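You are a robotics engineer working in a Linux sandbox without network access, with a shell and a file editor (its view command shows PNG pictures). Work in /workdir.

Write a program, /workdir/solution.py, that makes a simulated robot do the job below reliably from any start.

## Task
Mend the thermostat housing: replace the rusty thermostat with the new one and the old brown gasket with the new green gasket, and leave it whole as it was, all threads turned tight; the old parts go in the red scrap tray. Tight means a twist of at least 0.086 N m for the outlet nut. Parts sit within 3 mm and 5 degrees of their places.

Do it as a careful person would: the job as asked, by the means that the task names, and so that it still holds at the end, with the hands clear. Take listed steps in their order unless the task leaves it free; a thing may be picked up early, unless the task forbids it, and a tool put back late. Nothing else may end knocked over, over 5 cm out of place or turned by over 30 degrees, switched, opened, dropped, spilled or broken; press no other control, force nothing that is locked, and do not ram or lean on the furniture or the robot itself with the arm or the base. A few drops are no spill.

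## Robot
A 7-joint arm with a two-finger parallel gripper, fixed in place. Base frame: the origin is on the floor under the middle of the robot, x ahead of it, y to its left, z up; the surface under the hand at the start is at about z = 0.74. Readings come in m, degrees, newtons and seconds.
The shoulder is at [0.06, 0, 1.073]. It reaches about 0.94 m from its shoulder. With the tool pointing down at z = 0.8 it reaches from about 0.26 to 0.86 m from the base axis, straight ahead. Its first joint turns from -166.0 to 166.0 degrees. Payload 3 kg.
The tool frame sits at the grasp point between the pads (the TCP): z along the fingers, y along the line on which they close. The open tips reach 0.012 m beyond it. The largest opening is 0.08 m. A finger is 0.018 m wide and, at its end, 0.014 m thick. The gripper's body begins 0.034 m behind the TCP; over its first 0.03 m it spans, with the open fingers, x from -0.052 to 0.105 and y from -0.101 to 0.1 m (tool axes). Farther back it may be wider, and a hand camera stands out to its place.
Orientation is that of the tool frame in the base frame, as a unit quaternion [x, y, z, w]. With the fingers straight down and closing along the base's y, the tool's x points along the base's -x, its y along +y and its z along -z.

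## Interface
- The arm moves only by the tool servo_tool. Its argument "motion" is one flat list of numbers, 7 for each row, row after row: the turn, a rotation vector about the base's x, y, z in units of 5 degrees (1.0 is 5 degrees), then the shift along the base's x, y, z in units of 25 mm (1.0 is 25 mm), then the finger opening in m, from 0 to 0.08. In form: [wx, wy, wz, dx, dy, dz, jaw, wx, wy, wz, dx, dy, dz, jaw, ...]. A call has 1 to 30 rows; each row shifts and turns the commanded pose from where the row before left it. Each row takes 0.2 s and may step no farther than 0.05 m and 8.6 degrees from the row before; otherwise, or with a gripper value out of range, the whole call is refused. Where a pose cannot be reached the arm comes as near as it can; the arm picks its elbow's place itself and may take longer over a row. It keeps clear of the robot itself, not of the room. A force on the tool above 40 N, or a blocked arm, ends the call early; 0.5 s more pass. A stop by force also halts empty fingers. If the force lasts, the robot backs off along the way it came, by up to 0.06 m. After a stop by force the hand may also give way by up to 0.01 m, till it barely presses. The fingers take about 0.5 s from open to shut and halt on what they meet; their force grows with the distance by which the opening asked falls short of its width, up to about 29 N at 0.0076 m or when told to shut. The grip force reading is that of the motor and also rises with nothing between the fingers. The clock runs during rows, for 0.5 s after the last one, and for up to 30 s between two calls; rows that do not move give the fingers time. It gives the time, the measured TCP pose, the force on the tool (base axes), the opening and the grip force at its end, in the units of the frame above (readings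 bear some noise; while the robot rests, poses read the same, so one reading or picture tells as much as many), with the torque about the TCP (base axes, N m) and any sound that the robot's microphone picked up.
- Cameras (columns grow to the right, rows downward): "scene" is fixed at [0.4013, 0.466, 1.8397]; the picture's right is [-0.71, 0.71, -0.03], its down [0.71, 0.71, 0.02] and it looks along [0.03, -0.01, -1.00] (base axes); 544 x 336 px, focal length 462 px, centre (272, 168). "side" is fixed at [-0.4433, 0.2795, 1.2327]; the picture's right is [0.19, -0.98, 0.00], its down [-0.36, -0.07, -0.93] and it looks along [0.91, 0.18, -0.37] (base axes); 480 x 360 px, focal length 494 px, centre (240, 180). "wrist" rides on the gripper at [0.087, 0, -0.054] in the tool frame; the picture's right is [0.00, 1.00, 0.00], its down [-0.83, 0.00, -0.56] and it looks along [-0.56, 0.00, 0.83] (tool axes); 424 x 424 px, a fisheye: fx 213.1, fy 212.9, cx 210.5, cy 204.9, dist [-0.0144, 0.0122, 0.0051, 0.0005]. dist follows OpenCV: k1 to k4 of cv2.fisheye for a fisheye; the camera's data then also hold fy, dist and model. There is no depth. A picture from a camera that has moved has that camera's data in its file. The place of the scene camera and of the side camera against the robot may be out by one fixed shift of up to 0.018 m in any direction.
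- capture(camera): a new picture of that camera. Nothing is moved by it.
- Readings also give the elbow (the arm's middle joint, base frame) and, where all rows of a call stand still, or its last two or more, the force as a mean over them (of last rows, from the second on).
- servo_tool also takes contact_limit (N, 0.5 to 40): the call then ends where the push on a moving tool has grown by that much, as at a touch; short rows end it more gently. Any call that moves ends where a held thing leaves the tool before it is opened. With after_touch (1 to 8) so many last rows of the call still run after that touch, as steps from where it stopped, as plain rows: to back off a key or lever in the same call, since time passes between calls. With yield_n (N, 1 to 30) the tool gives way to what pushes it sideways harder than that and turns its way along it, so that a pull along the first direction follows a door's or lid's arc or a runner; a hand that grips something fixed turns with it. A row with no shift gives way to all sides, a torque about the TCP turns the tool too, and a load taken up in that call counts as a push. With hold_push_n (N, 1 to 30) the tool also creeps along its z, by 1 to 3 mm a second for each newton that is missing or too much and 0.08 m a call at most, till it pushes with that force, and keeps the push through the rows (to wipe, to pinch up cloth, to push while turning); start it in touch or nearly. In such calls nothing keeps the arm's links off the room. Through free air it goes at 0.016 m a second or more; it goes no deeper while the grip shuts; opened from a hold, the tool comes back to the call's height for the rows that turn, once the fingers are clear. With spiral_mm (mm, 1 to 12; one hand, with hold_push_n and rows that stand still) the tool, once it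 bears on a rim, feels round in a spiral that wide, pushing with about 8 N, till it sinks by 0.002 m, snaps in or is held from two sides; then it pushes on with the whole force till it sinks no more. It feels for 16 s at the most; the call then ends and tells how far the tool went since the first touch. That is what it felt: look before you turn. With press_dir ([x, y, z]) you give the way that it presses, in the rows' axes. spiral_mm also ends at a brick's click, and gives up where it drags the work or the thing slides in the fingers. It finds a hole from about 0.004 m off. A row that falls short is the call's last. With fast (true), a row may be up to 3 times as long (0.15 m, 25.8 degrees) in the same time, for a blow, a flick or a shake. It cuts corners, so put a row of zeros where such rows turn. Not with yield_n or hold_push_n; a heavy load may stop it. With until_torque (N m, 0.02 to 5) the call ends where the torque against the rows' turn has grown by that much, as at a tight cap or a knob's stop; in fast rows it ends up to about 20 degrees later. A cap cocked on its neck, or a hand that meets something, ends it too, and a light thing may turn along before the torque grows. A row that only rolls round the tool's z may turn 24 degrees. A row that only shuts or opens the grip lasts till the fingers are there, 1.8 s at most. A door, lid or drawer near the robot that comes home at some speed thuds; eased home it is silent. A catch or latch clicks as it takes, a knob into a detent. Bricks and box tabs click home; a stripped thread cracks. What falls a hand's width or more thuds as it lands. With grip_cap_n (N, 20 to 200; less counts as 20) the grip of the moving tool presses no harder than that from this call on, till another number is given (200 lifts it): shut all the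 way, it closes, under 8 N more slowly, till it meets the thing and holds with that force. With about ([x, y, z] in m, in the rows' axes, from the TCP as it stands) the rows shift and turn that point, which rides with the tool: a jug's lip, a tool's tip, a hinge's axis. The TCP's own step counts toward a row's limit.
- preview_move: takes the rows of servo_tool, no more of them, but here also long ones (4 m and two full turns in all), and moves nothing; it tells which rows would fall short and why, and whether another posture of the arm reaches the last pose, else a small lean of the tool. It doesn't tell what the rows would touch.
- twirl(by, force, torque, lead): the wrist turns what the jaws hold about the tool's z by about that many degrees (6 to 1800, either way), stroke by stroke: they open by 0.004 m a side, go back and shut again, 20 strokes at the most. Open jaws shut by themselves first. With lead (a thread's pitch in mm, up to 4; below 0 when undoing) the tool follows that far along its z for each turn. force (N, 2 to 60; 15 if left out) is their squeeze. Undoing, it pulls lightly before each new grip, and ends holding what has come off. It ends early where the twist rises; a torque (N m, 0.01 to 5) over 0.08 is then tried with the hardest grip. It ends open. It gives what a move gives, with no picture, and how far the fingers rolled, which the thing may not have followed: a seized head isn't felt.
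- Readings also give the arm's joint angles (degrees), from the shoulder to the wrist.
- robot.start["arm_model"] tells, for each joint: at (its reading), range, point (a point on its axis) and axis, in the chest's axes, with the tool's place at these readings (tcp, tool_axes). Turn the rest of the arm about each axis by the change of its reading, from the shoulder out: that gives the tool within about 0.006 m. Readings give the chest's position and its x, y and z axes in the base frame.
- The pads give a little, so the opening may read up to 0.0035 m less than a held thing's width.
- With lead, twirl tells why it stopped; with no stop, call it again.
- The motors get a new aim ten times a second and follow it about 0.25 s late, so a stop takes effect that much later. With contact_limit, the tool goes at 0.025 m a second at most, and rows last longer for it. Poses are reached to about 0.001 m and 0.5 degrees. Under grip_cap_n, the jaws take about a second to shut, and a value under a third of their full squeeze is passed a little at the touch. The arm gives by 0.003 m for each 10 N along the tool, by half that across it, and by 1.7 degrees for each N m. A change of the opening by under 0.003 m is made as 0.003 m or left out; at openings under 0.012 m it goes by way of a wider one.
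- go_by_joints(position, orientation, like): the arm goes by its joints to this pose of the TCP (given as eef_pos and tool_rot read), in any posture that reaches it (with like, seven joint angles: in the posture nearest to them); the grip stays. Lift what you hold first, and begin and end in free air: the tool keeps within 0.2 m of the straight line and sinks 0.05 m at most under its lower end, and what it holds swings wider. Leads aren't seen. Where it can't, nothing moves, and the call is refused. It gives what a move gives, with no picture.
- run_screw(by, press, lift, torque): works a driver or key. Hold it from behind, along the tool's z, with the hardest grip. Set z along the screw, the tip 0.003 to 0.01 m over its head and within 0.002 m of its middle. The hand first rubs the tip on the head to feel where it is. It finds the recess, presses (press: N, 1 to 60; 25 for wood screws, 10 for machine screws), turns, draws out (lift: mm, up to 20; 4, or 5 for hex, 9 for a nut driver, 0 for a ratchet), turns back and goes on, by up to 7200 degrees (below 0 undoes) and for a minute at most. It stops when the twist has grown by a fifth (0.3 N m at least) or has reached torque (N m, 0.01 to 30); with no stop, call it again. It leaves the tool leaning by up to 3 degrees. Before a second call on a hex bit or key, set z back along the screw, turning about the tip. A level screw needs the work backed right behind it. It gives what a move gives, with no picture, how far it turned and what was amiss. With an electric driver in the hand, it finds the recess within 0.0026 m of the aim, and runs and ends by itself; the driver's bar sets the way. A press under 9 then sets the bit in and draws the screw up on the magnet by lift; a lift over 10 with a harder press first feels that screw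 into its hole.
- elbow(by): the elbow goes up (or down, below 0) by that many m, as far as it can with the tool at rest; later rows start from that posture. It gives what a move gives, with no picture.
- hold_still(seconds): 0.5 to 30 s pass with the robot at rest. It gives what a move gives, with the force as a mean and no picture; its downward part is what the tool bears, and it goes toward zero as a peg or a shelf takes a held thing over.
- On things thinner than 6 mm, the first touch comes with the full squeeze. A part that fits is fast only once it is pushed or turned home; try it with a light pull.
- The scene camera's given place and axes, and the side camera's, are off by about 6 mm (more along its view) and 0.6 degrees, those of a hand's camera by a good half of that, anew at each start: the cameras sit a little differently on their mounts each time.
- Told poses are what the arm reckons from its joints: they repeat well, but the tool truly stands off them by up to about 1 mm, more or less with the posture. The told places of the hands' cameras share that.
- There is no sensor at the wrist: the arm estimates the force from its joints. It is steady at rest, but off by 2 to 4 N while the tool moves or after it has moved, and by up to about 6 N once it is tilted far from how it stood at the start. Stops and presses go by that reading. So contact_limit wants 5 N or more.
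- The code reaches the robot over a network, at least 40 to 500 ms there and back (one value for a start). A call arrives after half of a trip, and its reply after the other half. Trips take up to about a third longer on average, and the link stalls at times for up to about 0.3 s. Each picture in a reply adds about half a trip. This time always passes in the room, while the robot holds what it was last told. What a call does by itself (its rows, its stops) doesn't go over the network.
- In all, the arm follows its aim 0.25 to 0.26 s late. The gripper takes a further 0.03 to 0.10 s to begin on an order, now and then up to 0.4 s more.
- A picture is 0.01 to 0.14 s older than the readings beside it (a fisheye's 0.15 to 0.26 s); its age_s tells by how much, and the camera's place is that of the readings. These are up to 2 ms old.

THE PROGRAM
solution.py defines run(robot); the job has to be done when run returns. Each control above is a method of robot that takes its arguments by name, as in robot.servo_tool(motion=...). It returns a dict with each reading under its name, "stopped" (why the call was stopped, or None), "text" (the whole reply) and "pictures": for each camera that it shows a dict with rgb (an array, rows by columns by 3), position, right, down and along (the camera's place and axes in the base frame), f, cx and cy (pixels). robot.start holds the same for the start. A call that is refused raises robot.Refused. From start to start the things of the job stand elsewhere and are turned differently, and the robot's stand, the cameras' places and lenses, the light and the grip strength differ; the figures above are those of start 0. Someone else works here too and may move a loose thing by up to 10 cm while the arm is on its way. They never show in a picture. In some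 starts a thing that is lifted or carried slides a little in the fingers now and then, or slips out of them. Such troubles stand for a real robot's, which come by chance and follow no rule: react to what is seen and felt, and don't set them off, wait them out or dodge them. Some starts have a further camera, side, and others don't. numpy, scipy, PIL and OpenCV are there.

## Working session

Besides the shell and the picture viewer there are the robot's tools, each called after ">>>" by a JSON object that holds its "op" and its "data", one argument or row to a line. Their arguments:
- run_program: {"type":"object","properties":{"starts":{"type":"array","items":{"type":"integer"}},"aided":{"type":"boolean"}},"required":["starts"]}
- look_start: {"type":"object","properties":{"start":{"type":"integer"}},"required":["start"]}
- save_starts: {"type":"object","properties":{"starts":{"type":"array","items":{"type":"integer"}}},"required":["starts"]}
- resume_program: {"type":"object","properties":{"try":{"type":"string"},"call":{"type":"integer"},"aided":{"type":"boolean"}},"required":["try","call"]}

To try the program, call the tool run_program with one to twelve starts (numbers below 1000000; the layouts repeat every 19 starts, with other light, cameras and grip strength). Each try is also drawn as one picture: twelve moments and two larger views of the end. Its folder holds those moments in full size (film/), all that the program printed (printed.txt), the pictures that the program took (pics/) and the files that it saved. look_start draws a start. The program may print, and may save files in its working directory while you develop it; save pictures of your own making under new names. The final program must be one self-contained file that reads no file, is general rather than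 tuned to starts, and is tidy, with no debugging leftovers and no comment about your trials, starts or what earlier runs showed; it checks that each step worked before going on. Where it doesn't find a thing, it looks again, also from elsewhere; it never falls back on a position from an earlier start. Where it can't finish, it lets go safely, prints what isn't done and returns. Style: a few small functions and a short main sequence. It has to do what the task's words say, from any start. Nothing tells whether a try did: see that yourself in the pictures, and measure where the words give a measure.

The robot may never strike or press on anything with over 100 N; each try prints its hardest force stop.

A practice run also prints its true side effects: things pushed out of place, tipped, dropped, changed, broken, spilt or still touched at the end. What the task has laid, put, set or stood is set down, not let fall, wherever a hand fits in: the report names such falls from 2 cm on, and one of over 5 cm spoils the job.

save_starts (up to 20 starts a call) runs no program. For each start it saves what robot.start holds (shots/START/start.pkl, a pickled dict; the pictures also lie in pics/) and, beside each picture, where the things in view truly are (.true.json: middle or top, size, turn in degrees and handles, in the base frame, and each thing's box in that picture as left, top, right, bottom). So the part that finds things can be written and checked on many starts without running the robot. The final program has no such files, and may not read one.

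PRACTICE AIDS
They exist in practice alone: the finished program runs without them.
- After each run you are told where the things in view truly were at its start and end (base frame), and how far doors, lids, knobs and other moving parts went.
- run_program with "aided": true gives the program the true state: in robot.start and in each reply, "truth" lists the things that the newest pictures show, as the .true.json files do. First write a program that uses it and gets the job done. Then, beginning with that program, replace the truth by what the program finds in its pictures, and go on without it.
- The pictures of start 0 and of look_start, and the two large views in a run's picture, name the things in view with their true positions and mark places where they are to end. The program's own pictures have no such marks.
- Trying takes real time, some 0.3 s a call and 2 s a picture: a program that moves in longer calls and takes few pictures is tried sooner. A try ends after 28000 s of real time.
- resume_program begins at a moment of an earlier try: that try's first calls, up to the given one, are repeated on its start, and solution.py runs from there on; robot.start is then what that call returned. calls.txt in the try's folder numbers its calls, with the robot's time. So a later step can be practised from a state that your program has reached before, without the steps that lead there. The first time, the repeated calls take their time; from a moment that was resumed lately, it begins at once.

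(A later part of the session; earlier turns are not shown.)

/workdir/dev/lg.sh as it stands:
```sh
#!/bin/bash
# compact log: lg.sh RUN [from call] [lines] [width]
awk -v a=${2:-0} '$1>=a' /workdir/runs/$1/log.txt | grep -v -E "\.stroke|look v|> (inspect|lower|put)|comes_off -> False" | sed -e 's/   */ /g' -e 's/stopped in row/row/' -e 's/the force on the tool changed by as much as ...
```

>>> {"op": "run_program", "data": {
  "starts": [34,35,36,37,38,39,40,41,42,43,44,45],
  "aided": true
}}

```text
start 34: the program ran to its end; ended at 985 s after 453 calls; force stops 0; side effects: none; picture: runs/032_start34/film.png
truly, at the start (base frame, m): new thermostat middle [0.41, 0.248, 0.765], turned -43.0 degrees; new green gasket middle [0.652, 0.23, 0.749], turned 118.0 degrees; water outlet middle [0.445, 0.516, 0.85], turned -45.0 degrees; outlet nut middle [0.409, 0.553, 0.829], turned -45.0 degrees; outlet nut middle [0.482, 0.479, 0.829], turned -45.0 degrees; old brown gasket middle [0.438, 0.509, 0.819], turned -45.0 degrees; red scrap tray inside top [0.24, 0.721, 0.744], turned -45.0 degrees; red scrap tray middle [0.24, 0.721, 0.755], turned -45.0 degrees
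truly, at the end (base frame, m): new thermostat middle [0.41, 0.248, 0.765], turned -43.0 degrees; new green gasket middle [0.652, 0.23, 0.749], turned 118.0 degrees; water outlet middle [0.445, 0.516, 0.85], turned -45.0 degrees; outlet nut middle [0.183, 0.537, 0.746], turned 141.0 degrees; outlet nut middle [0.305, 0.403, 0.746], turned 30.0 degrees; rusty thermostat middle [0.445, 0.516, 0.805], turned -45.0 degrees; old brown gasket middle [0.438, 0.509, 0.819], turned -45.0 degrees; red scrap tray inside top [0.24, 0.721, 0.744], turned -45.0 degrees; leaflet middle [0.633, 0.698, 0.873], turned -34.0 degrees; thermostat rest middle [0.552, 0.354, 0.756], turned -45.0 degrees; red scrap tray middle [0.24, 0.721, 0.755], turned -45.0 degrees
Stopped: the water outlet was not found. Not done: take off the water outlet; take out the old gasket; take out the rusty thermostat; fit the new thermostat; fit the new gasket; fit the water outlet; fit and tighten the left nut; fit and tighten the right nut; leave the old gasket in the tray; leave the rusty thermostat in the tray

start 35: the program ran to its end; ended at 2046 s after 1090 calls; force stops 11, the hardest at 72 N; side effects: none; picture: runs/032_start35/film.png
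truly, at the start (base frame, m): new thermostat middle [0.598, 0.467, 0.765], turned -174.0 degrees; new green gasket middle [0.556, 0.195, 0.749], turned -55.0 degrees; water outlet middle [0.445, 0.516, 0.85], turned -45.0 degrees; outlet nut middle [0.409, 0.553, 0.829], turned -45.0 degrees; outlet nut middle [0.482, 0.479, 0.829], turned -45.0 degrees; rusty thermostat middle [0.445, 0.516, 0.805], turned -45.0 degrees; old brown gasket middle [0.438, 0.509, 0.819], turned -45.0 degrees; red scrap tray inside top [0.24, 0.721, 0.744], turned -45.0 degrees
truly, at the end (base frame, m): new thermostat middle [0.551, 0.352, 0.772], turned -30.0 degrees; new green gasket middle [0.556, 0.195, 0.749], turned -55.0 degrees; water outlet middle [0.445, 0.517, 0.85], turned -45.0 degrees; outlet nut middle [0.19, 0.488, 0.746], turned -1.0 degrees; outlet nut middle [0.389, 0.319, 0.746], turned 0.0 degrees; rusty thermostat middle [0.445, 0.516, 0.805], turned -45.0 degrees; old brown gasket middle [0.438, 0.509, 0.819], turned -45.0 degrees; red scrap tray inside top [0.24, 0.721, 0.744], turned -45.0 degrees; thermostat rest middle [0.552, 0.354, 0.756], turned -45.0 degrees; leaflet middle [0.632, 0.713, 0.873], turned -50.0 degrees
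Stopped: stopped in row 20: the force on the tool passed its limit at 60 N (the readings are from after the stop); the commanded pose is now the measured one. Not done: fit the new thermostat; fit the new gasket; fit the water outlet; fit and tighten the left nut; fit and tighten the right nut; leave the old gasket in the tray; leave the rusty thermostat in the tray

start 36: the program ran to its end; ended at 1825 s after 993 calls; force stops 10, the hardest at 69 N; side effects: none; picture: runs/032_start36/film.png
truly, at the start (base frame, m): new thermostat middle [0.386, 0.463, 0.765], turned -60.0 degrees; new green gasket middle [0.706, 0.55, 0.749], turned 7.0 degrees; water outlet middle [0.41, 0.622, 0.85], turned -45.0 degrees; outlet nut middle [0.373, 0.659, 0.829], turned -45.0 degrees; outlet nut middle [0.447, 0.585, 0.829], turned -45.0 degrees; old brown gasket middle [0.403, 0.615, 0.819], turned -45.0 degrees; red scrap tray inside top [0.205, 0.827, 0.744], turned -45.0 degrees; thermostat rest middle [0.516, 0.46, 0.756], turned -45.0 degrees
truly, at the end (base frame, m): new thermostat middle [0.516, 0.459, 0.772], turned 150.0 degrees; new green gasket middle [0.706, 0.55, 0.749], turned 7.0 degrees; water outlet middle [0.416, 0.629, 0.85], turned -34.0 degrees; outlet nut middle [0.155, 0.594, 0.746], turned 0.0 degrees; outlet nut middle [0.452, 0.297, 0.746], turned 0.0 degrees; old brown gasket middle [0.402, 0.614, 0.819], turned -45.0 degrees; red scrap tray inside top [0.205, 0.827, 0.744], turned -45.0 degrees; thermostat rest middle [0.519, 0.46, 0.756], turned -44.0 degrees
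Stopped: stopped in row 13: the force on the tool passed its limit at 65 N (the readings are from after the stop); the commanded pose is now the measured one. Not done: fit the new thermostat; fit the new gasket; fit the water outlet; fit and tighten the left nut; fit and tighten the right nut; leave the old gasket in the tray; leave the rusty thermostat in the tray

start 37: the program ran to its end; ended at 1546 s after 717 calls; force stops 2, the hardest at 51 N; side effects: none; picture: runs/032_start37/film.png
truly, at the start (base frame, m): new thermostat middle [0.797, -0.265, 0.765], turned -141.0 degrees; new green gasket middle [0.51, -0.503, 0.749], turned 48.0 degrees; water outlet middle [0.63, -0.05, 0.85], turned -90.0 degrees; outlet nut middle [0.63, 0.002, 0.829], turned -90.0 degrees; outlet nut middle [0.63, -0.102, 0.829], turned -90.0 degrees; old brown gasket middle [0.619, -0.05, 0.819], turned -90.0 degrees; red scrap tray inside top [0.63, 0.24, 0.744], turned -90.0 degrees; red scrap tray middle [0.63, 0.24, 0.755], turned -90.0 degrees
truly, at the end (base frame, m): new thermostat middle [0.6, -0.357, 0.763], turned -21.0 degrees; new green gasket middle [0.51, -0.503, 0.749], turned 48.0 degrees; water outlet middle [0.63, -0.049, 0.85], turned -90.0 degrees; outlet nut middle [0.431, 0.27, 0.746], turned -60.0 degrees; outlet nut middle [0.43, -0.269, 0.746], turned -60.0 degrees; old brown gasket middle [0.62, -0.049, 0.819], turned -90.0 degrees; red scrap tray inside top [0.63, 0.24, 0.744], turned -90.0 degrees; thermostat rest middle [0.593, -0.241, 0.756], turned -90.0 degrees
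Stopped: the new thermostat lies where the hand cannot take it. Not done: fit the new thermostat; fit the new gasket; fit the water outlet; fit and tighten the left nut; fit and tighten the right nut; leave the old gasket in the tray; leave the rusty thermostat in the tray

start 38: the program ran to its end; ended at 982 s after 445 calls; force stops 0; side effects: none; picture: runs/032_start38/film.png
truly, at the start (base frame, m): new thermostat middle [0.335, 0.357, 0.765], turned 130.0 degrees; new green gasket middle [0.65, 0.204, 0.749], turned 30.0 degrees; water outlet middle [0.481, 0.481, 0.85], turned -45.0 degrees; outlet nut middle [0.444, 0.518, 0.829], turned -45.0 degrees; outlet nut middle [0.518, 0.444, 0.829], turned -45.0 degrees; old brown gasket middle [0.473, 0.473, 0.819], turned -45.0 degrees; red scrap tray inside top [0.276, 0.686, 0.744], turned -45.0 degrees; thermostat rest middle [0.587, 0.318, 0.756], turned -45.0 degrees
truly, at the end (base frame, m): new thermostat middle [0.335, 0.357, 0.765], turned 130.0 degrees; new green gasket middle [0.65, 0.204, 0.749], turned 30.0 degrees; water outlet middle [0.481, 0.481, 0.85], turned -45.0 degrees; outlet nut middle [0.198, 0.481, 0.746], turned 0.0 degrees; outlet nut middle [0.452, 0.227, 0.746], turned 0.0 degrees; rusty thermostat middle [0.481, 0.481, 0.805], turned -45.0 degrees; old brown gasket middle [0.473, 0.473, 0.819], turned -45.0 degrees; red scrap tray inside top [0.276, 0.686, 0.744], turned -45.0 degrees; leaflet middle [0.634, 0.681, 0.873], turned -33.0 degrees; thermostat rest middle [0.587, 0.318, 0.756], turned -45.0 degrees; red scrap tray middle [0.276, 0.686, 0.755], turned -45.0 degrees
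Stopped: the water outlet was not found. Not done: take off the water outlet; take out the old gasket; take out the rusty thermostat; fit the new thermostat; fit the new gasket; fit the water outlet; fit and tighten the left nut; fit and tighten the right nut; leave the old gasket in the tray; leave the rusty thermostat in the tray

start 39: the program ran to its end; ended at 767 s after 385 calls; force stops 0; side effects: none; picture: runs/032_start39/film.png
truly, at the start (base frame, m): new thermostat middle [0.735, -0.228, 0.765], turned 168.0 degrees; new green gasket middle [0.562, -0.385, 0.749], turned -90.0 degrees; water outlet middle [0.63, -0.05, 0.85], turned -90.0 degrees; outlet nut middle [0.63, 0.002, 0.829], turned -90.0 degrees; outlet nut middle [0.63, -0.102, 0.829], turned -90.0 degrees; old brown gasket middle [0.62, -0.05, 0.819], turned -90.0 degrees; red scrap tray inside top [0.63, 0.24, 0.744], turned -90.0 degrees
truly, at the end (base frame, m): new thermostat middle [0.735, -0.228, 0.765], turned 168.0 degrees; new green gasket middle [0.562, -0.385, 0.749], turned -90.0 degrees; water outlet middle [0.63, -0.05, 0.85], turned -90.0 degrees; outlet nut middle [0.431, 0.27, 0.746], turned -60.0 degrees; outlet nut middle [0.43, -0.25, 0.746], turned -60.0 degrees; old brown gasket middle [0.62, -0.05, 0.819], turned -90.0 degrees; red scrap tray inside top [0.63, 0.24, 0.744], turned -90.0 degrees; red scrap tray middle [0.63, 0.24, 0.755], turned -90.0 degrees
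Stopped: the water outlet was not found. Not done: take off the water outlet; take out the old gasket; take out the rusty thermostat; fit the new thermostat; fit the new gasket; fit the water outlet; fit and tighten the left nut; fit and tighten the right nut; leave the old gasket in the tray; leave the rusty thermostat in the tray

start 40: the program ran to its end; ended at 2286 s after 1324 calls; force stops 2, the hardest at 50 N; side effects: none; picture: runs/032_start40/film.png
truly, at the start (base frame, m): new thermostat middle [0.342, 0.596, 0.765], turned -6.0 degrees; new green gasket middle [0.572, 0.244, 0.749], turned -57.0 degrees; water outlet middle [0.481, 0.622, 0.85], turned -45.0 degrees; outlet nut middle [0.444, 0.659, 0.829], turned -45.0 degrees; outlet nut middle [0.518, 0.585, 0.829], turned -45.0 degrees; old brown gasket middle [0.473, 0.615, 0.819], turned -45.0 degrees; red scrap tray inside top [0.276, 0.827, 0.744], turned -45.0 degrees; thermostat rest middle [0.587, 0.46, 0.756], turned -45.0 degrees
truly, at the end (base frame, m): new thermostat middle [0.587, 0.459, 0.772], turned -60.0 degrees; new green gasket middle [0.572, 0.244, 0.749], turned -57.0 degrees; water outlet middle [0.604, 0.617, 0.784], turned -59.0 degrees; outlet nut middle [0.264, 0.692, 0.746], turned -118.0 degrees; outlet nut middle [0.424, 0.396, 0.746], turned 0.0 degrees; rusty thermostat middle [0.481, 0.622, 0.805], turned -48.0 degrees; old brown gasket middle [0.473, 0.614, 0.819], turned -45.0 degrees; red scrap tray inside top [0.276, 0.827, 0.744], turned -45.0 degrees; thermostat rest middle [0.59, 0.461, 0.756], turned -45.0 degrees; leaflet middle [0.769, 0.732, 0.873], turned -28.0 degrees
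Stopped: the new thermostat does not go down into its place. Not done: fit the new thermostat; fit the new gasket; fit the water outlet; fit and tighten the left nut; fit and tighten the right nut; leave the old gasket in the tray; leave the rusty thermostat in the tray

start 41: the program ran to its end; ended at 1863 s after 1008 calls; force stops 7, the hardest at 75 N; side effects: none; picture: runs/032_start41/film.png
truly, at the start (base frame, m): new thermostat middle [0.489, 0.448, 0.765], turned 19.0 degrees; new green gasket middle [0.82, 0.154, 0.749], turned -150.0 degrees; water outlet middle [0.587, 0.516, 0.85], turned -45.0 degrees; outlet nut middle [0.55, 0.553, 0.829], turned -45.0 degrees; outlet nut middle [0.624, 0.479, 0.829], turned -45.0 degrees; old brown gasket middle [0.579, 0.509, 0.819], turned -45.0 degrees; red scrap tray inside top [0.382, 0.721, 0.744], turned -45.0 degrees
truly, at the end (base frame, m): new thermostat middle [0.693, 0.353, 0.772], turned -105.0 degrees; new green gasket middle [0.82, 0.154, 0.749], turned -150.0 degrees; water outlet middle [0.599, 0.532, 0.853], turned -30.0 degrees; outlet nut middle [0.318, 0.503, 0.746], turned 0.0 degrees; outlet nut middle [0.558, 0.263, 0.746], turned -31.0 degrees; rusty thermostat middle [0.587, 0.517, 0.805], turned -40.0 degrees; old brown gasket middle [0.579, 0.508, 0.819], turned -45.0 degrees; red scrap tray inside top [0.382, 0.721, 0.744], turned -45.0 degrees; thermostat rest middle [0.695, 0.351, 0.756], turned -44.0 degrees; leaflet middle [0.854, 0.73, 0.873], turned -48.0 degrees
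Stopped: it failed again and again. Not done: fit the new thermostat; fit the new gasket; fit the water outlet; fit and tighten the left nut; fit and tighten the right nut; leave the old gasket in the tray; leave the rusty thermostat in the tray

start 42: the program ran to its end; ended at 969 s after 466 calls; force stops 0; side effects: none; picture: runs/032_start42/film.png
truly, at the start (base frame, m): new thermostat middle [0.747, 0.337, 0.765], turned -12.0 degrees; new green gasket middle [0.651, 0.241, 0.749], turned -86.0 degrees; water outlet middle [0.445, 0.516, 0.85], turned -45.0 degrees; outlet nut middle [0.409, 0.553, 0.829], turned -45.0 degrees; outlet nut middle [0.482, 0.479, 0.829], turned -45.0 degrees; old brown gasket middle [0.438, 0.509, 0.819], turned -45.0 degrees; red scrap tray inside top [0.24, 0.721, 0.744], turned -45.0 degrees
truly, at the end (base frame, m): new thermostat middle [0.747, 0.337, 0.765], turned -12.0 degrees; new green gasket middle [0.651, 0.241, 0.749], turned -86.0 degrees; water outlet middle [0.445, 0.516, 0.85], turned -45.0 degrees; outlet nut middle [0.191, 0.489, 0.746], turned 0.0 degrees; outlet nut middle [0.389, 0.318, 0.746], turned 0.0 degrees; old brown gasket middle [0.438, 0.509, 0.819], turned -45.0 degrees; red scrap tray inside top [0.24, 0.721, 0.744], turned -45.0 degrees; thermostat rest middle [0.552, 0.354, 0.756], turned -45.0 degrees; leaflet middle [0.745, 0.656, 0.873], turned -34.0 degrees; red scrap tray middle [0.24, 0.721, 0.755], turned -45.0 degrees
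Stopped: the water outlet was not found. Not done: take off the water outlet; take out the old gasket; take out the rusty thermostat; fit the new thermostat; fit the new gasket; fit the water outlet; fit and tighten the left nut; fit and tighten the right nut; leave the old gasket in the tray; leave the rusty thermostat in the tray

start 43: the program ran to its end; ended at 1744 s after 906 calls; force stops 8, the hardest at 58 N; side effects: none; picture: runs/032_start43/film.png
truly, at the start (base frame, m): new thermostat middle [0.546, 0.48, 0.765], turned 52.0 degrees; new green gasket middle [0.726, 0.389, 0.749], turned 180.0 degrees; water outlet middle [0.41, 0.552, 0.85], turned -45.0 degrees; outlet nut middle [0.373, 0.588, 0.829], turned -45.0 degrees; outlet nut middle [0.447, 0.515, 0.829], turned -45.0 degrees; old brown gasket middle [0.403, 0.544, 0.819], turned -45.0 degrees; red scrap tray inside top [0.205, 0.757, 0.744], turned -45.0 degrees
truly, at the end (base frame, m): new thermostat middle [0.516, 0.389, 0.772], turned -90.0 degrees; new green gasket middle [0.726, 0.389, 0.749], turned 180.0 degrees; water outlet middle [0.403, 0.546, 0.85], turned -56.0 degrees; outlet nut middle [0.157, 0.524, 0.746], turned 1.0 degrees; outlet nut middle [0.354, 0.353, 0.746], turned 150.0 degrees; old brown gasket middle [0.404, 0.544, 0.819], turned -45.0 degrees; red scrap tray inside top [0.205, 0.757, 0.744], turned -45.0 degrees; thermostat rest middle [0.517, 0.389, 0.756], turned -45.0 degrees; leaflet middle [0.56, 0.757, 0.873], turned -29.0 degrees
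Stopped: stopped in row 13: the force on the tool passed its limit at 49 N (the readings are from after the stop); the commanded pose is now the measured one. Not done: fit the new thermostat; fit the new gasket; fit the water outlet; fit and tighten the left nut; fit and tighten the right nut; leave the old gasket in the tray; leave the rusty thermostat in the tray

start 44: the program ran to its end; ended at 966 s after 479 calls; force stops 0; side effects: none; picture: runs/032_start44/film.png
truly, at the start (base frame, m): new thermostat middle [0.655, 0.535, 0.765], turned -138.0 degrees; new green gasket middle [0.578, 0.189, 0.749], turned 114.0 degrees; water outlet middle [0.445, 0.516, 0.85], turned -45.0 degrees; outlet nut middle [0.409, 0.553, 0.829], turned -45.0 degrees; outlet nut middle [0.482, 0.479, 0.829], turned -45.0 degrees; rusty thermostat middle [0.445, 0.516, 0.805], turned -45.0 degrees; old brown gasket middle [0.438, 0.509, 0.819], turned -45.0 degrees; red scrap tray inside top [0.24, 0.721, 0.744], turned -45.0 degrees
truly, at the end (base frame, m): new thermostat middle [0.655, 0.535, 0.765], turned -138.0 degrees; new green gasket middle [0.578, 0.189, 0.749], turned 114.0 degrees; water outlet middle [0.445, 0.516, 0.85], turned -45.0 degrees; outlet nut middle [0.19, 0.489, 0.746], turned 0.0 degrees; outlet nut middle [0.389, 0.317, 0.746], turned 0.0 degrees; rusty thermostat middle [0.445, 0.516, 0.805], turned -45.0 degrees; old brown gasket middle [0.438, 0.509, 0.819], turned -45.0 degrees; red scrap tray inside top [0.24, 0.721, 0.744], turned -45.0 degrees; leaflet middle [0.64, 0.812, 0.873], turned -47.0 degrees; thermostat rest middle [0.552, 0.354, 0.756], turned -45.0 degrees; red scrap tray middle [0.24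, 0.721, 0.755], turned -45.0 degrees
Stopped: the water outlet was not found. Not done: take off the water outlet; take out the old gasket; take out the rusty thermostat; fit the new thermostat; fit the new gasket; fit the water outlet; fit and tighten the left nut; fit and tighten the right nut; leave the old gasket in the tray; leave the rusty thermostat in the tray

start 45: the program ran to its end; ended at 907 s after 427 calls; force stops 0; side effects: none; picture: runs/032_start45/film.png
truly, at the start (base frame, m): new thermostat middle [0.668, -0.318, 0.765], turned -96.0 degrees; new green gasket middle [0.673, -0.153, 0.749], turned 154.0 degrees; water outlet middle [0.58, 0.0, 0.85], turned -90.0 degrees; outlet nut middle [0.58, 0.052, 0.829], turned -90.0 degrees; outlet nut middle [0.58, -0.052, 0.829], turned -90.0 degrees; old brown gasket middle [0.569, 0.0, 0.819], turned -90.0 degrees; red scrap tray inside top [0.58, 0.29, 0.744], turned -90.0 degrees; thermostat rest middle [0.54, -0.19, 0.756], turned -90.0 degrees
truly, at the end (base frame, m): new thermostat middle [0.668, -0.318, 0.765], turned -96.0 degrees; new green gasket middle [0.673, -0.153, 0.749], turned 154.0 degrees; water outlet middle [0.58, 0.0, 0.85], turned -90.0 degrees; outlet nut middle [0.381, 0.34, 0.746], turned -30.0 degrees; outlet nut middle [0.419, -0.32, 0.746], turned -60.0 degrees; rusty thermostat middle [0.58, 0.0, 0.805], turned -90.0 degrees; old brown gasket middle [0.569, 0.0, 0.819], turned -90.0 degrees; red scrap tray inside top [0.58, 0.29, 0.744], turned -90.0 degrees; thermostat rest middle [0.54, -0.19, 0.756], turned -90.0 degrees; red scrap tray middle [0.58, 0.29, 0.755], turned -90.0 degrees; leaflet middle [0.875, -0.085, 0.873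], turned -87.0 degrees
Stopped: the water outlet was not found. Not done: take off the water outlet; take out the old gasket; take out the rusty thermostat; fit the new thermostat; fit the new gasket; fit the water outlet; fit and tighten the left nut; fit and tighten the right nut; leave the old gasket in the tray; leave the rusty thermostat in the tray
```

```bash
cd /workdir; for r in 032_start34 032_start35 032_start39; do echo == $r; n=$(grep -n "> take_off_outlet" runs/$r/log.txt | head -1 | awk '{print $2}'); dev/lg.sh $r $n 16 260; done
```

```text
== 032_start34
 273 527.5 = sightings right_nut [v20 v21] <305.0 403.5 740.3 y179.8 t0.3> 0.06 -> [[0.9662 <305.1 403.9 740.4 y179.0 t0.3>] [0.9363 <305.1 403.9 740.4 y179.0 t0.3>] [0.9342 <305.1 403.9 740.4 y-176.4 t0.3>] [0.7056 <305.1 403.3 749.4 y35.6 t175.9>] ..8] (0.5s
 273 527.5 = inspect -> <305.1 403.9 740.2 y179.0 t0.0> (0.6s)
 273 527.5 = strokes_up -1 -> None (0.6s)
 273 527.5 = take_off_nut -> True (0.6s)
 273 527.5 > take_off_outlet 
 280 539.1 = sightings water_outlet [v22 v23] <445.1 516.8 813.2 y45.2 t0.0> 0.06 -> [[0.1755 <418.1 463.1 849.6 y-62.6 t100.6>] [0.15 <390.3 500.0 846.5 y156.9 t103.0>]] (2.1s)
 280 539.1 = sightings water_outlet [v23] <445.1 516.8 813.2 y45.2 t0.0> 0.2 -> [[0.3376 <393.1 570.9 777.6 y-165.5 t106.3>] [0.3216 <419.1 559.7 740.4 y107.9 t0.6>] [0.2782 <575.8 508.6 777.5 y103.8 t106.4>] [0.2412 <522.4 493.3 740.4 y130.7 t0.3>] ..5] (2.3s
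 286 553.3 = sightings water_outlet [v24 v25] <393.1 570.9 777.6 y-165.5 t106.3> 0.06 -> [[0.34 <393.8 569.1 781.2 y-173.9 t108.4>]] (0.2s)
 286 553.3 = sightings water_outlet [v25] <393.1 570.9 777.6 y-165.5 t106.3> 0.2 -> [[0.3411 <430.8 562.7 777.6 y-98.3 t106.1>] [0.324 <389.5 497.2 777.5 y-78.3 t105.3>] [0.3098 <445.5 776.4 777.5 y-178.1 t106.1>] [0.2902 <486.2 489.0 740.3 y-18.1 t0.6>] ..8] 
 292 566.9 = sightings water_outlet [v26 v27] <430.8 562.7 777.6 y-98.3 t106.1> 0.06 -> [[0.1755 <431.5 556.4 776.4 y-104.1 t110.4>] [0.09374 <395.1 599.9 851.2 y135.8 t107.5>] [0.07331 <390.8 582.5 809.2 y-65.3 t4.1>]] (1.1s)
 292 566.9 = sightings water_outlet [v27] <430.8 562.7 777.6 y-98.3 t106.1> 0.2 -> [[0.2596 <477.8 745.7 777.7 y159.4 t105.5>] [0.2477 <466.0 732.2 740.1 y78.1 t1.4>] [0.2178 <492.2 744.7 740.4 y-53.7 t0.2>] [0.2167 <473.0 749.8 777.6 y165.8 t106.0>] ..9] (3.0
 292 566.9 > search water_outlet [0.4451 0.5168 0.8132]
 301 590.3 = sightings water_outlet [v28 v29 v30] -> [[0.3638 <566.0 665.1 769.1 y-73.4 t95.9>] [0.3148 <-166.0 797.4 777.5 y-147.1 t106.0>] [0.3057 <499.5 464.4 778.9 y17.9 t106.3>] [0.2709 <486.8 738.8 777.0 y-68.4 t102.4>] ..31] (14.2s)
 307 614.3 = sightings water_outlet [v31 v32] <566.0 665.1 769.1 y-73.4 t95.9> 0.06 -> [] (0.1s)
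 307 614.3 = sightings water_outlet [v32] <566.0 665.1 769.1 y-73.4 t95.9> 0.2 -> [[0.3293 <411.4 532.4 777.6 y-62.1 t105.9>] [0.3265 <421.3 524.2 791.4 y-61.7 t105.7>] [0.1525 <470.8 556.3 739.4 y45.9 t1.3>] [0.1278 <478.0 548.3 753.2 y46.7 t0.9>]] (2.6s)
 313 627.0 = sightings water_outlet [v33 v34] <411.4 532.4 777.6 y-62.1 t105.9> 0.06 -> [[0.2868 <501.7 463.7 775.9 y8.1 t104.9>] [0.2613 <410.3 551.4 743.6 y-62.9 t1.0>] [0.162 <408.2 536.3 779.0 y-70.4 t111.9>] [0.08978 <408.6 553.5 851.1 y-101.0 t106.4>]] (
== 032_start35
 263 456.1 = sightings right_nut [v16 v17] <388.5 317.9 740.2 y149.8 t0.1> 0.06 -> [[0.9726 <388.8 318.3 740.1 y149.7 t0.2>] [0.9426 <388.8 318.3 740.1 y149.7 t0.3>] [0.9426 <388.8 318.3 740.1 y149.7 t0.3>] [0.7164 <394.0 316.4 747.3 y-79.0 t105.8>] ..7] (0.4s
 263 456.1 = inspect -> <388.8 318.3 739.5 y149.7 t0.0> (0.5s)
 263 456.1 = strokes_up -1 -> None (0.5s)
 263 456.1 = take_off_nut -> True (0.5s)
 263 456.1 > take_off_outlet 
 270 466.6 = sightings water_outlet [v18 v19] <445.8 515.7 812.5 y45.0 t0.0> 0.06 -> [[0.1389 <424.4 510.3 826.0 y75.3 t3.8>] [0.1106 <400.8 557.3 865.1 y165.5 t107.9>] [0.07428 <415.7 463.0 847.4 y-80.3 t102.9>]] (1.9s)
 270 466.6 = sightings water_outlet [v19] <445.8 515.7 812.5 y45.0 t0.0> 0.2 -> [[0.3372 <419.6 558.2 739.9 y107.6 t1.1>] [0.2818 <571.7 462.6 777.0 y-156.3 t105.8>] [0.235 <401.8 576.0 776.8 y-176.1 t105.2>] [0.1774 <605.7 533.4 739.4 y147.3 t0.0>] ..6] (2.4s
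 276 482.9 = sightings water_outlet [v20 v21] <419.6 558.2 739.9 y107.6 t1.1> 0.06 -> [[0.3347 <359.2 529.7 773.2 y-175.8 t105.1>] [0.3173 <506.1 467.6 776.0 y-112.1 t104.7>] [0.2113 <420.7 559.5 739.5 y107.4 t4.2>] [0.2076 <360.2 532.3 786.8 y160.4 t105.1>] .
 276 482.9 = sightings water_outlet [v21] <419.6 558.2 739.9 y107.6 t1.1> 0.2 -> [[0.3991 <534.3 467.7 739.4 y-74.1 t0.8>] [0.3395 <565.4 486.2 777.0 y141.4 t106.2>] [0.3125 <420.7 559.5 740.0 y107.2 t1.2>] [0.2647 <420.9 559.4 739.7 y-73.1 t0.5>] ..9] (3.8s)
 282 499.7 = sightings water_outlet [v22 v23] <534.3 467.7 739.4 y-74.1 t0.8> 0.06 -> [[0.08219 <536.9 464.3 743.1 y-72.9 t4.0>]] (0.2s)
 282 499.7 = sightings water_outlet [v23] <534.3 467.7 739.4 y-74.1 t0.8> 0.2 -> [[0.2917 <523.3 477.6 802.2 y-3.3 t105.2>] [0.2656 <517.8 521.5 738.5 y-18.3 t0.8>] [0.237 <500.7 481.0 764.0 y-17.7 t0.1>] [0.171 <546.1 474.6 811.3 y-142.0 t105.5>] ..11] (4.2s)
 282 499.7 > search water_outlet [0.4458 0.5157 0.8125]
 291 521.9 = sightings water_outlet [v24 v25 v26] -> [[0.2863 <500.0 463.7 780.2 y18.0 t106.6>] [0.2405 <483.7 483.4 738.5 y135.4 t1.1>] [0.2309 <645.3 475.1 776.3 y65.0 t100.4>] [0.2217 <448.1 480.1 739.3 y72.4 t0.6>] ..24] (12.6s)
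 297 544.1 = sightings water_outlet [v27 v28] <500.0 463.7 780.2 y18.0 t106.6> 0.06 -> [[0.2289 <500.8 459.2 779.9 y27.2 t100.3>] [0.1881 <434.0 447.4 819.1 y-91.8 t116.1>] [0.1448 <448.2 463.0 784.6 y72.0 t3.5>]] (1.2s)
 297 544.1 = sightings water_outlet [v28] <500.0 463.7 780.2 y18.0 t106.6> 0.2 -> [[0.3512 <431.6 460.4 776.8 y-120.5 t105.3>] [0.2893 <505.9 671.4 777.0 y158.0 t105.9>] [0.2793 <427.5 446.5 819.3 y-74.8 t106.2>] [0.2708 <501.4 465.2 780.3 y18.0 t106.6>] ..13]
 303 558.7 = sightings water_outlet [v29 v30] <431.6 460.4 776.8 y-120.5 t105.3> 0.06 -> [[0.2985 <418.3 467.5 778.0 y-64.6 t100.8>] [0.2565 <431.6 461.9 774.6 y-93.7 t107.3>] [0.169 <433.8 456.8 777.6 y-107.7 t2.3>] [0.1417 <432.7 494.6 750.0 y-107.6 t3.2>] .
== 032_start39
 265 476.4 = sightings right_nut [v16 v17] <430.8 -249.9 740.9 y90.0 t0.4> 0.06 -> [[0.9768 <431.1 -250.2 741.0 y89.8 t0.3>] [0.9469 <431.1 -250.2 741.1 y89.5 t0.2>] [0.88 <431.1 -250.2 741.0 y105.5 t0.2>] [0.671 <430.5 -250.2 750.3 y-95.1 t176.6>] ..7] (0.5s)
 265 476.4 = inspect -> <431.0 -250.2 740.7 y89.8 t0.0> (0.6s)
 265 476.4 = strokes_up -1 -> None (0.6s)
 265 476.4 = take_off_nut -> True (0.6s)
 265 476.4 > take_off_outlet 
 272 488.6 = sightings water_outlet [v18 v19] <630.7 -49.4 813.7 y-0.0 t0.0> 0.06 -> [[0.1535 <600.2 -57.4 833.5 y152.7 t3.3>] [0.05653 <570.5 -62.3 868.6 y122.6 t106.4>]] (1.1s)
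 272 488.6 = sightings water_outlet [v19] <630.7 -49.4 813.7 y-0.0 t0.0> 0.2 -> [[0.3081 <705.5 -174.2 740.7 y8.8 t0.3>] [0.2817 <681.1 -192.4 778.4 y-129.8 t105.9>]] (0.8s)
 272 488.6 > search water_outlet [0.6307 -0.04945 0.8137]
 281 508.4 = sightings water_outlet [v20 v21 v22] -> [[0.3244 <531.1 -692.6 778.0 y-179.9 t106.0>] [0.3052 <628.4 -122.5 777.5 y-32.5 t110.2>] [0.2393 <580.0 -72.7 771.9 y126.9 t107.1>] [0.2266 <606.8 -77.1 740.5 y26.8 t1.4>] ..15] (7.6s)
 288 530.3 = sightings water_outlet [v23 v24] <531.1 -692.6 778.0 y-179.9 t106.0> 0.06 -> [[0.03181 <534.3 -697.6 776.1 y160.5 t109.4>]] (0.1s)
 288 530.3 = sightings water_outlet [v24] <531.1 -692.6 778.0 y-179.9 t106.0> 0.2 -> [[0.03032 <530.6 -696.5 778.0 y-179.2 t106.0>]] (0.1s)
 295 548.4 = sightings water_outlet [v25 v26] <628.4 -122.5 777.5 y-32.5 t110.2> 0.06 -> [] (0.2s)
 295 548.4 = sightings water_outlet [v26] <628.4 -122.5 777.5 y-32.5 t110.2> 0.2 -> [[0.4009 <619.3 26.8 778.1 y29.5 t104.4>] [0.2348 <631.8 -153.0 778.1 y103.2 t105.8>] [0.1827 <601.0 -152.0 778.4 y68.5 t106.0>] [0.1641 <646.5 -138.4 740.6 y139.4 t0.3>] ..9] 
 301 561.0 = sightings water_outlet [v27 v28] <619.3 26.8 778.1 y29.5 t104.4> 0.06 -> [[0.2915 <619.1 26.2 774.0 y24.8 t103.9>]] (0.2s)
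 301 561.0 = sightings water_outlet [v28] <619.3 26.8 778.1 y29.5 t104.4> 0.2 -> [[0.2489 <650.3 -98.3 741.1 y107.1 t0.4>] [0.2424 <582.7 -75.6 774.1 y-163.5 t0.7>] [0.2047 <624.0 26.0 778.0 y32.8 t104.6>] [0.1547 <566.8 -80.9 811.6 y-127.3 t106.4>] ..7] (2.6s
 310 580.7 = sightings water_outlet [v29 v30 v31] -> [[0.337 <634.9 -98.3 740.6 y92.0 t4.3>] [0.3332 <580.9 -91.9 781.6 y152.8 t101.6>] [0.3158 <638.2 -1.9 739.9 y63.3 t2.5>] [0.2999 <718.2 -59.1 779.6 y-114.0 t101.6>] ..18] (7.8s)
```

```bash
cd /workdir && diff tmp/src_v3/c_shapes.py src/c_shapes.py | cut -c1-220; diff tmp/src_v3/e_bench.py src/e_bench.py | cut -c1-220
```

```text
7c7
< DARK, BROWN, GREY = np.array([-0.7, -0.7, -0.7]), np.array([-2.6, 1.2, -0.6]), np.array([-2.2, -0.6, 1.0])
---
> DARK, BROWN, GREY = np.array([-0.7, -0.7, -0.7]), np.array([-2.6, 1.2, -0.6]), np.array([-4.5, -0.3, 3.7])
51a52,59
> def stencil(thing):
>     """Points in the plane of a gasket's sheet, with signs: 1 for those on it and -1 for those just beside it."""
>     grid = box(range(-52, 46, 7), range(-70, 71, 7), [1.8])
>     out = np.maximum(np.min([solid.distance(grid) for solid in thing.bulk], axis=0), 0.0246 - np.hypot(*grid[:, :2].T))
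>     keep = (out < 0) | (out > 0.003) & (out < 0.012)
>     return grid[keep], -np.sign(out[keep])
> 
> 
61c69
<                      [(0, [0], range(0, 180, 12)), (61, [0, 60, 120], range(0, 360, 15))], sure=0.5)
---
>                      [(0, [0], range(0, 180, 12)), (61, [0, 60, 120], range(0, 360, 15)), (132, [0, 90], range(0, 360, 15))], sure=0.45)
63c71
<                  [(0, [0], [0]), (61, [0], range(0, 360, 15))], [ring, cage, *bridge])
---
>                  [(0, [0], [0]), (61, [0], range(0, 360, 15)), (132, [90], range(0, 360, 15))], [ring, cage, *bridge])
96,97c104,105
<                [(0, [0], range(0, 180, 8)), (106, [-25, 0, 25], range(0, 360, 10))])
< OLD_GASKET, NEW_GASKET = gasket('old gasket', BROWN, is_brown), gasket('new gasket', GREEN, is_green)
---
>                [(0, [0], range(0, 180, 8)), (106, [-25, 0, 25], range(0, 360, 10))], sure=0.42)
> GASKETS = OLD_GASKET, NEW_GASKET = gasket('old gasket', BROWN, is_brown), gasket('new gasket', GREEN, is_green)
111a120,123
> LOOK_ALIKES = {NEW_THERMOSTAT: [frame(yaw=spin) for spin in range(0, 180, 20)],
>                **dict.fromkeys(GASKETS, [frame(yaw=180), *[frame((0, 0, 3.6 * MM), yaw, 180) for yaw in (0, 180)]])}
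> ASSEMBLY = Thing('housing', [*HOUSING.shape, Outline(None, *[Solid(apply(SEATS[OUTLET], body.points)) for body in OUTLET.bulk])],
>                  HOUSING.colour, [(0, [0], range(0, 360, 8))], [PLATE])
5c5
< def surface_points(solid, spacing=0.012):
---
> def surface_points(solid, spacing):
15c15
< SKIN = {solid: surface_points(solid, 0.03 if solid is HAND[-1] else 0.012) for solid in HAND + FINGER}
---
> SKIN = {solid: surface_points(solid, min(solid.radius / 6, 0.03 if solid is HAND[-1] else 0.012)) for solid in HAND + FINGER}
31a32,35
> def lowest(bodies):
>     return min(apply(pose, body.points)[:, 2].min() for body, pose in bodies)
> 
> 
51a56
>         self.failed = []
73,79c78,82
<         """How much room the hand has in that pose. The fingers need less than its body, so theirs counts fivefold."""
<         others = self.bodies(*but)
<         rooms = []
<         for bodies, weight in (([(solid, hand) for solid in HAND], 1), (fingers(hand, gap, FINGER), 5)):
<             lowest = min(apply(pose, solid.points)[:, 2].min() for solid, pose in bodies)
<             rooms.append(weight * min(distance(bodies, others), lowest - self.table))
<         return min(rooms)
---
>         """How much room the hand has in that pose. The fingers need less than its body, so theirs counts fourfold."""
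>         body, tips, others = [(solid, hand) for solid in HAND], fingers(hand, gap, FINGER), self.bodies(*but)
>         if lowest(tips) < self.table + 0.5 * MM:
>             return 0.0
>         return min(distance(body, others), lowest(body) - self.table, 4 * distance(tips, others))
90,91c93
<         lowest = min(apply(pose, solid.points)[:, 2].min() for solid, pose in bodies)
<         return self.arm.posture(hand)[1] > 9 and min(distance(bodies, others), lowest - self.table) > (0.025 if part else 0.018)
---
>         return min(distance(bodies, others), lowest(bodies) - self.table) > (0.025 if part else 0.018)
95a98
>         arm.unwind(self.table + 0.36)
100,101c103,106
<         heights = np.array([next((z for z in np.arange(low, self.table + 0.3, 0.005)
<                                   if self.passes(raised(pose, z - pose[2, 3]))), self.table + 0.3) for pose in path])
---
>         bend = BEND_BACK if self.load and min(arm.posture(hand)[1] for hand in (arm.aim, goal)) < BEND else BEND
>         columns = [[raised(pose, z - pose[2, 3]) for z in np.arange(low, self.table + 0.3, 0.005)] for pose in path]
>         heights = np.array([next((hand[2, 3] for hand in column if arm.posture(hand)[1] > bend and self.passes(hand)),
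>                                  self.table + 0.3) for column in columns])
172c177
<     def sightings(self, thing, views, last=None, within=9.0):
---
>     def sightings(self, thing, views, last=None, within=9.0, hunches=()):
175c180
<         starts = [] if last is None else [last]
---
>         starts = [*hunches] if last is None else [last]
199c204
<         return any(np.linalg.norm(apply(at, other.middle) - apply(pose, thing.middle)) < 0.012
---
>         return any(np.linalg.norm((apply(at, other.middle) - apply(pose, thing.middle))[:2]) < 0.012
210a216,221
>     def propped(self, thing, views, near):
>         """Guesses at how a gasket may lean or hang on something near that point."""
>         rusty = placed(OLD_THERMOSTAT, self.places[OLD_THERMOSTAT])[:1] if OLD_THERMOSTAT in self.places else []
>         masks = [ndimage.binary_opening(view.mask(thing.colour) & ~view.covered(rusty), np.ones((3, 3))) for view in views]
>         return askew(*stencil(thing), views, masks, [*near[:2], self.table + 0.05], [0.12, 0.12, 0.05])
> 
242,246c253,257
<             if thing is NEW_THERMOSTAT and match > thing.sure - 0.2:
<                 better, seen = best(track(thing.shape, seen @ frame(yaw=spin), views, (1, 1, 1, 2, 2, 10), self.bodies(thing),
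<                                           (4, 2, 2)) for spin in range(0, thing.period, 20))
<                 match = max(match, better)
<             if match + bonus * (apart(seen, pose) < 0.004) > thing.sure and apart(seen, pose) < 0.04:
---
>             if thing in LOOK_ALIKES and match > thing.sure - 0.2:
>                 others = [track(thing.shape, seen @ other, views, (1, 1, 2, 3, 3, 10), self.bodies(thing), (4, 2, 2))
>                           for other in LOOK_ALIKES[thing]]
>                 match, seen = max([(match, seen), *others], key=lambda entry: entry[0] - 0.02 * (tilt(entry[1]) > 90))
>             if match + bonus * (apart(seen, pose) < 0.006) > thing.sure and apart(seen, pose) < 0.04:
278,280c289,291
<             views = self.overviews(stations) if stations else [self.overview(near, out + turn, 0.2) for turn in (0, 120)]
<             tried = []
<             for match, guess in self.sightings(thing, views):
---
>             views = self.overviews(stations) if stations else [self.overview(near, out + turn, 0.2) for turn in (0, 120, -70)]
>             tried, hunches = [], self.propped(thing, views, near) if thing in GASKETS else []
>             for match, guess in self.sightings(thing, views, hunches=hunches):
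283c294
<                     if self.inspect(thing, guess) is not None:
---
>                     if self.inspect(thing, guess, np.clip(match - thing.sure, 0, 0.12)) is not None:
291c302
<     hints = [hint for picture in arm.robot.start['pictures'].values() for hint in bench.sightings(HOUSING, [View(picture)])]
---
>     hints = [hint for picture in arm.robot.start['pictures'].values() for hint in bench.sightings(ASSEMBLY, [View(picture)])]
293c304
<     for point in points + [0.65 * heading(yaw) for yaw in (0, 45, 90, -45, -90)]:
---
>     for point in points + [0.65 * heading(yaw) for yaw in (45, 0, 90, -45, -90)]:
295c306
<         for match, pose in bench.sightings(HOUSING, [bench.overview(point - 0.07 * heading(out), out)])[:1]:
---
>         for match, pose in bench.sightings(ASSEMBLY, [bench.overview(point - 0.07 * heading(out), out)])[:1]:
334a346
>     bench.places.clear()
351a364
>     return True
```

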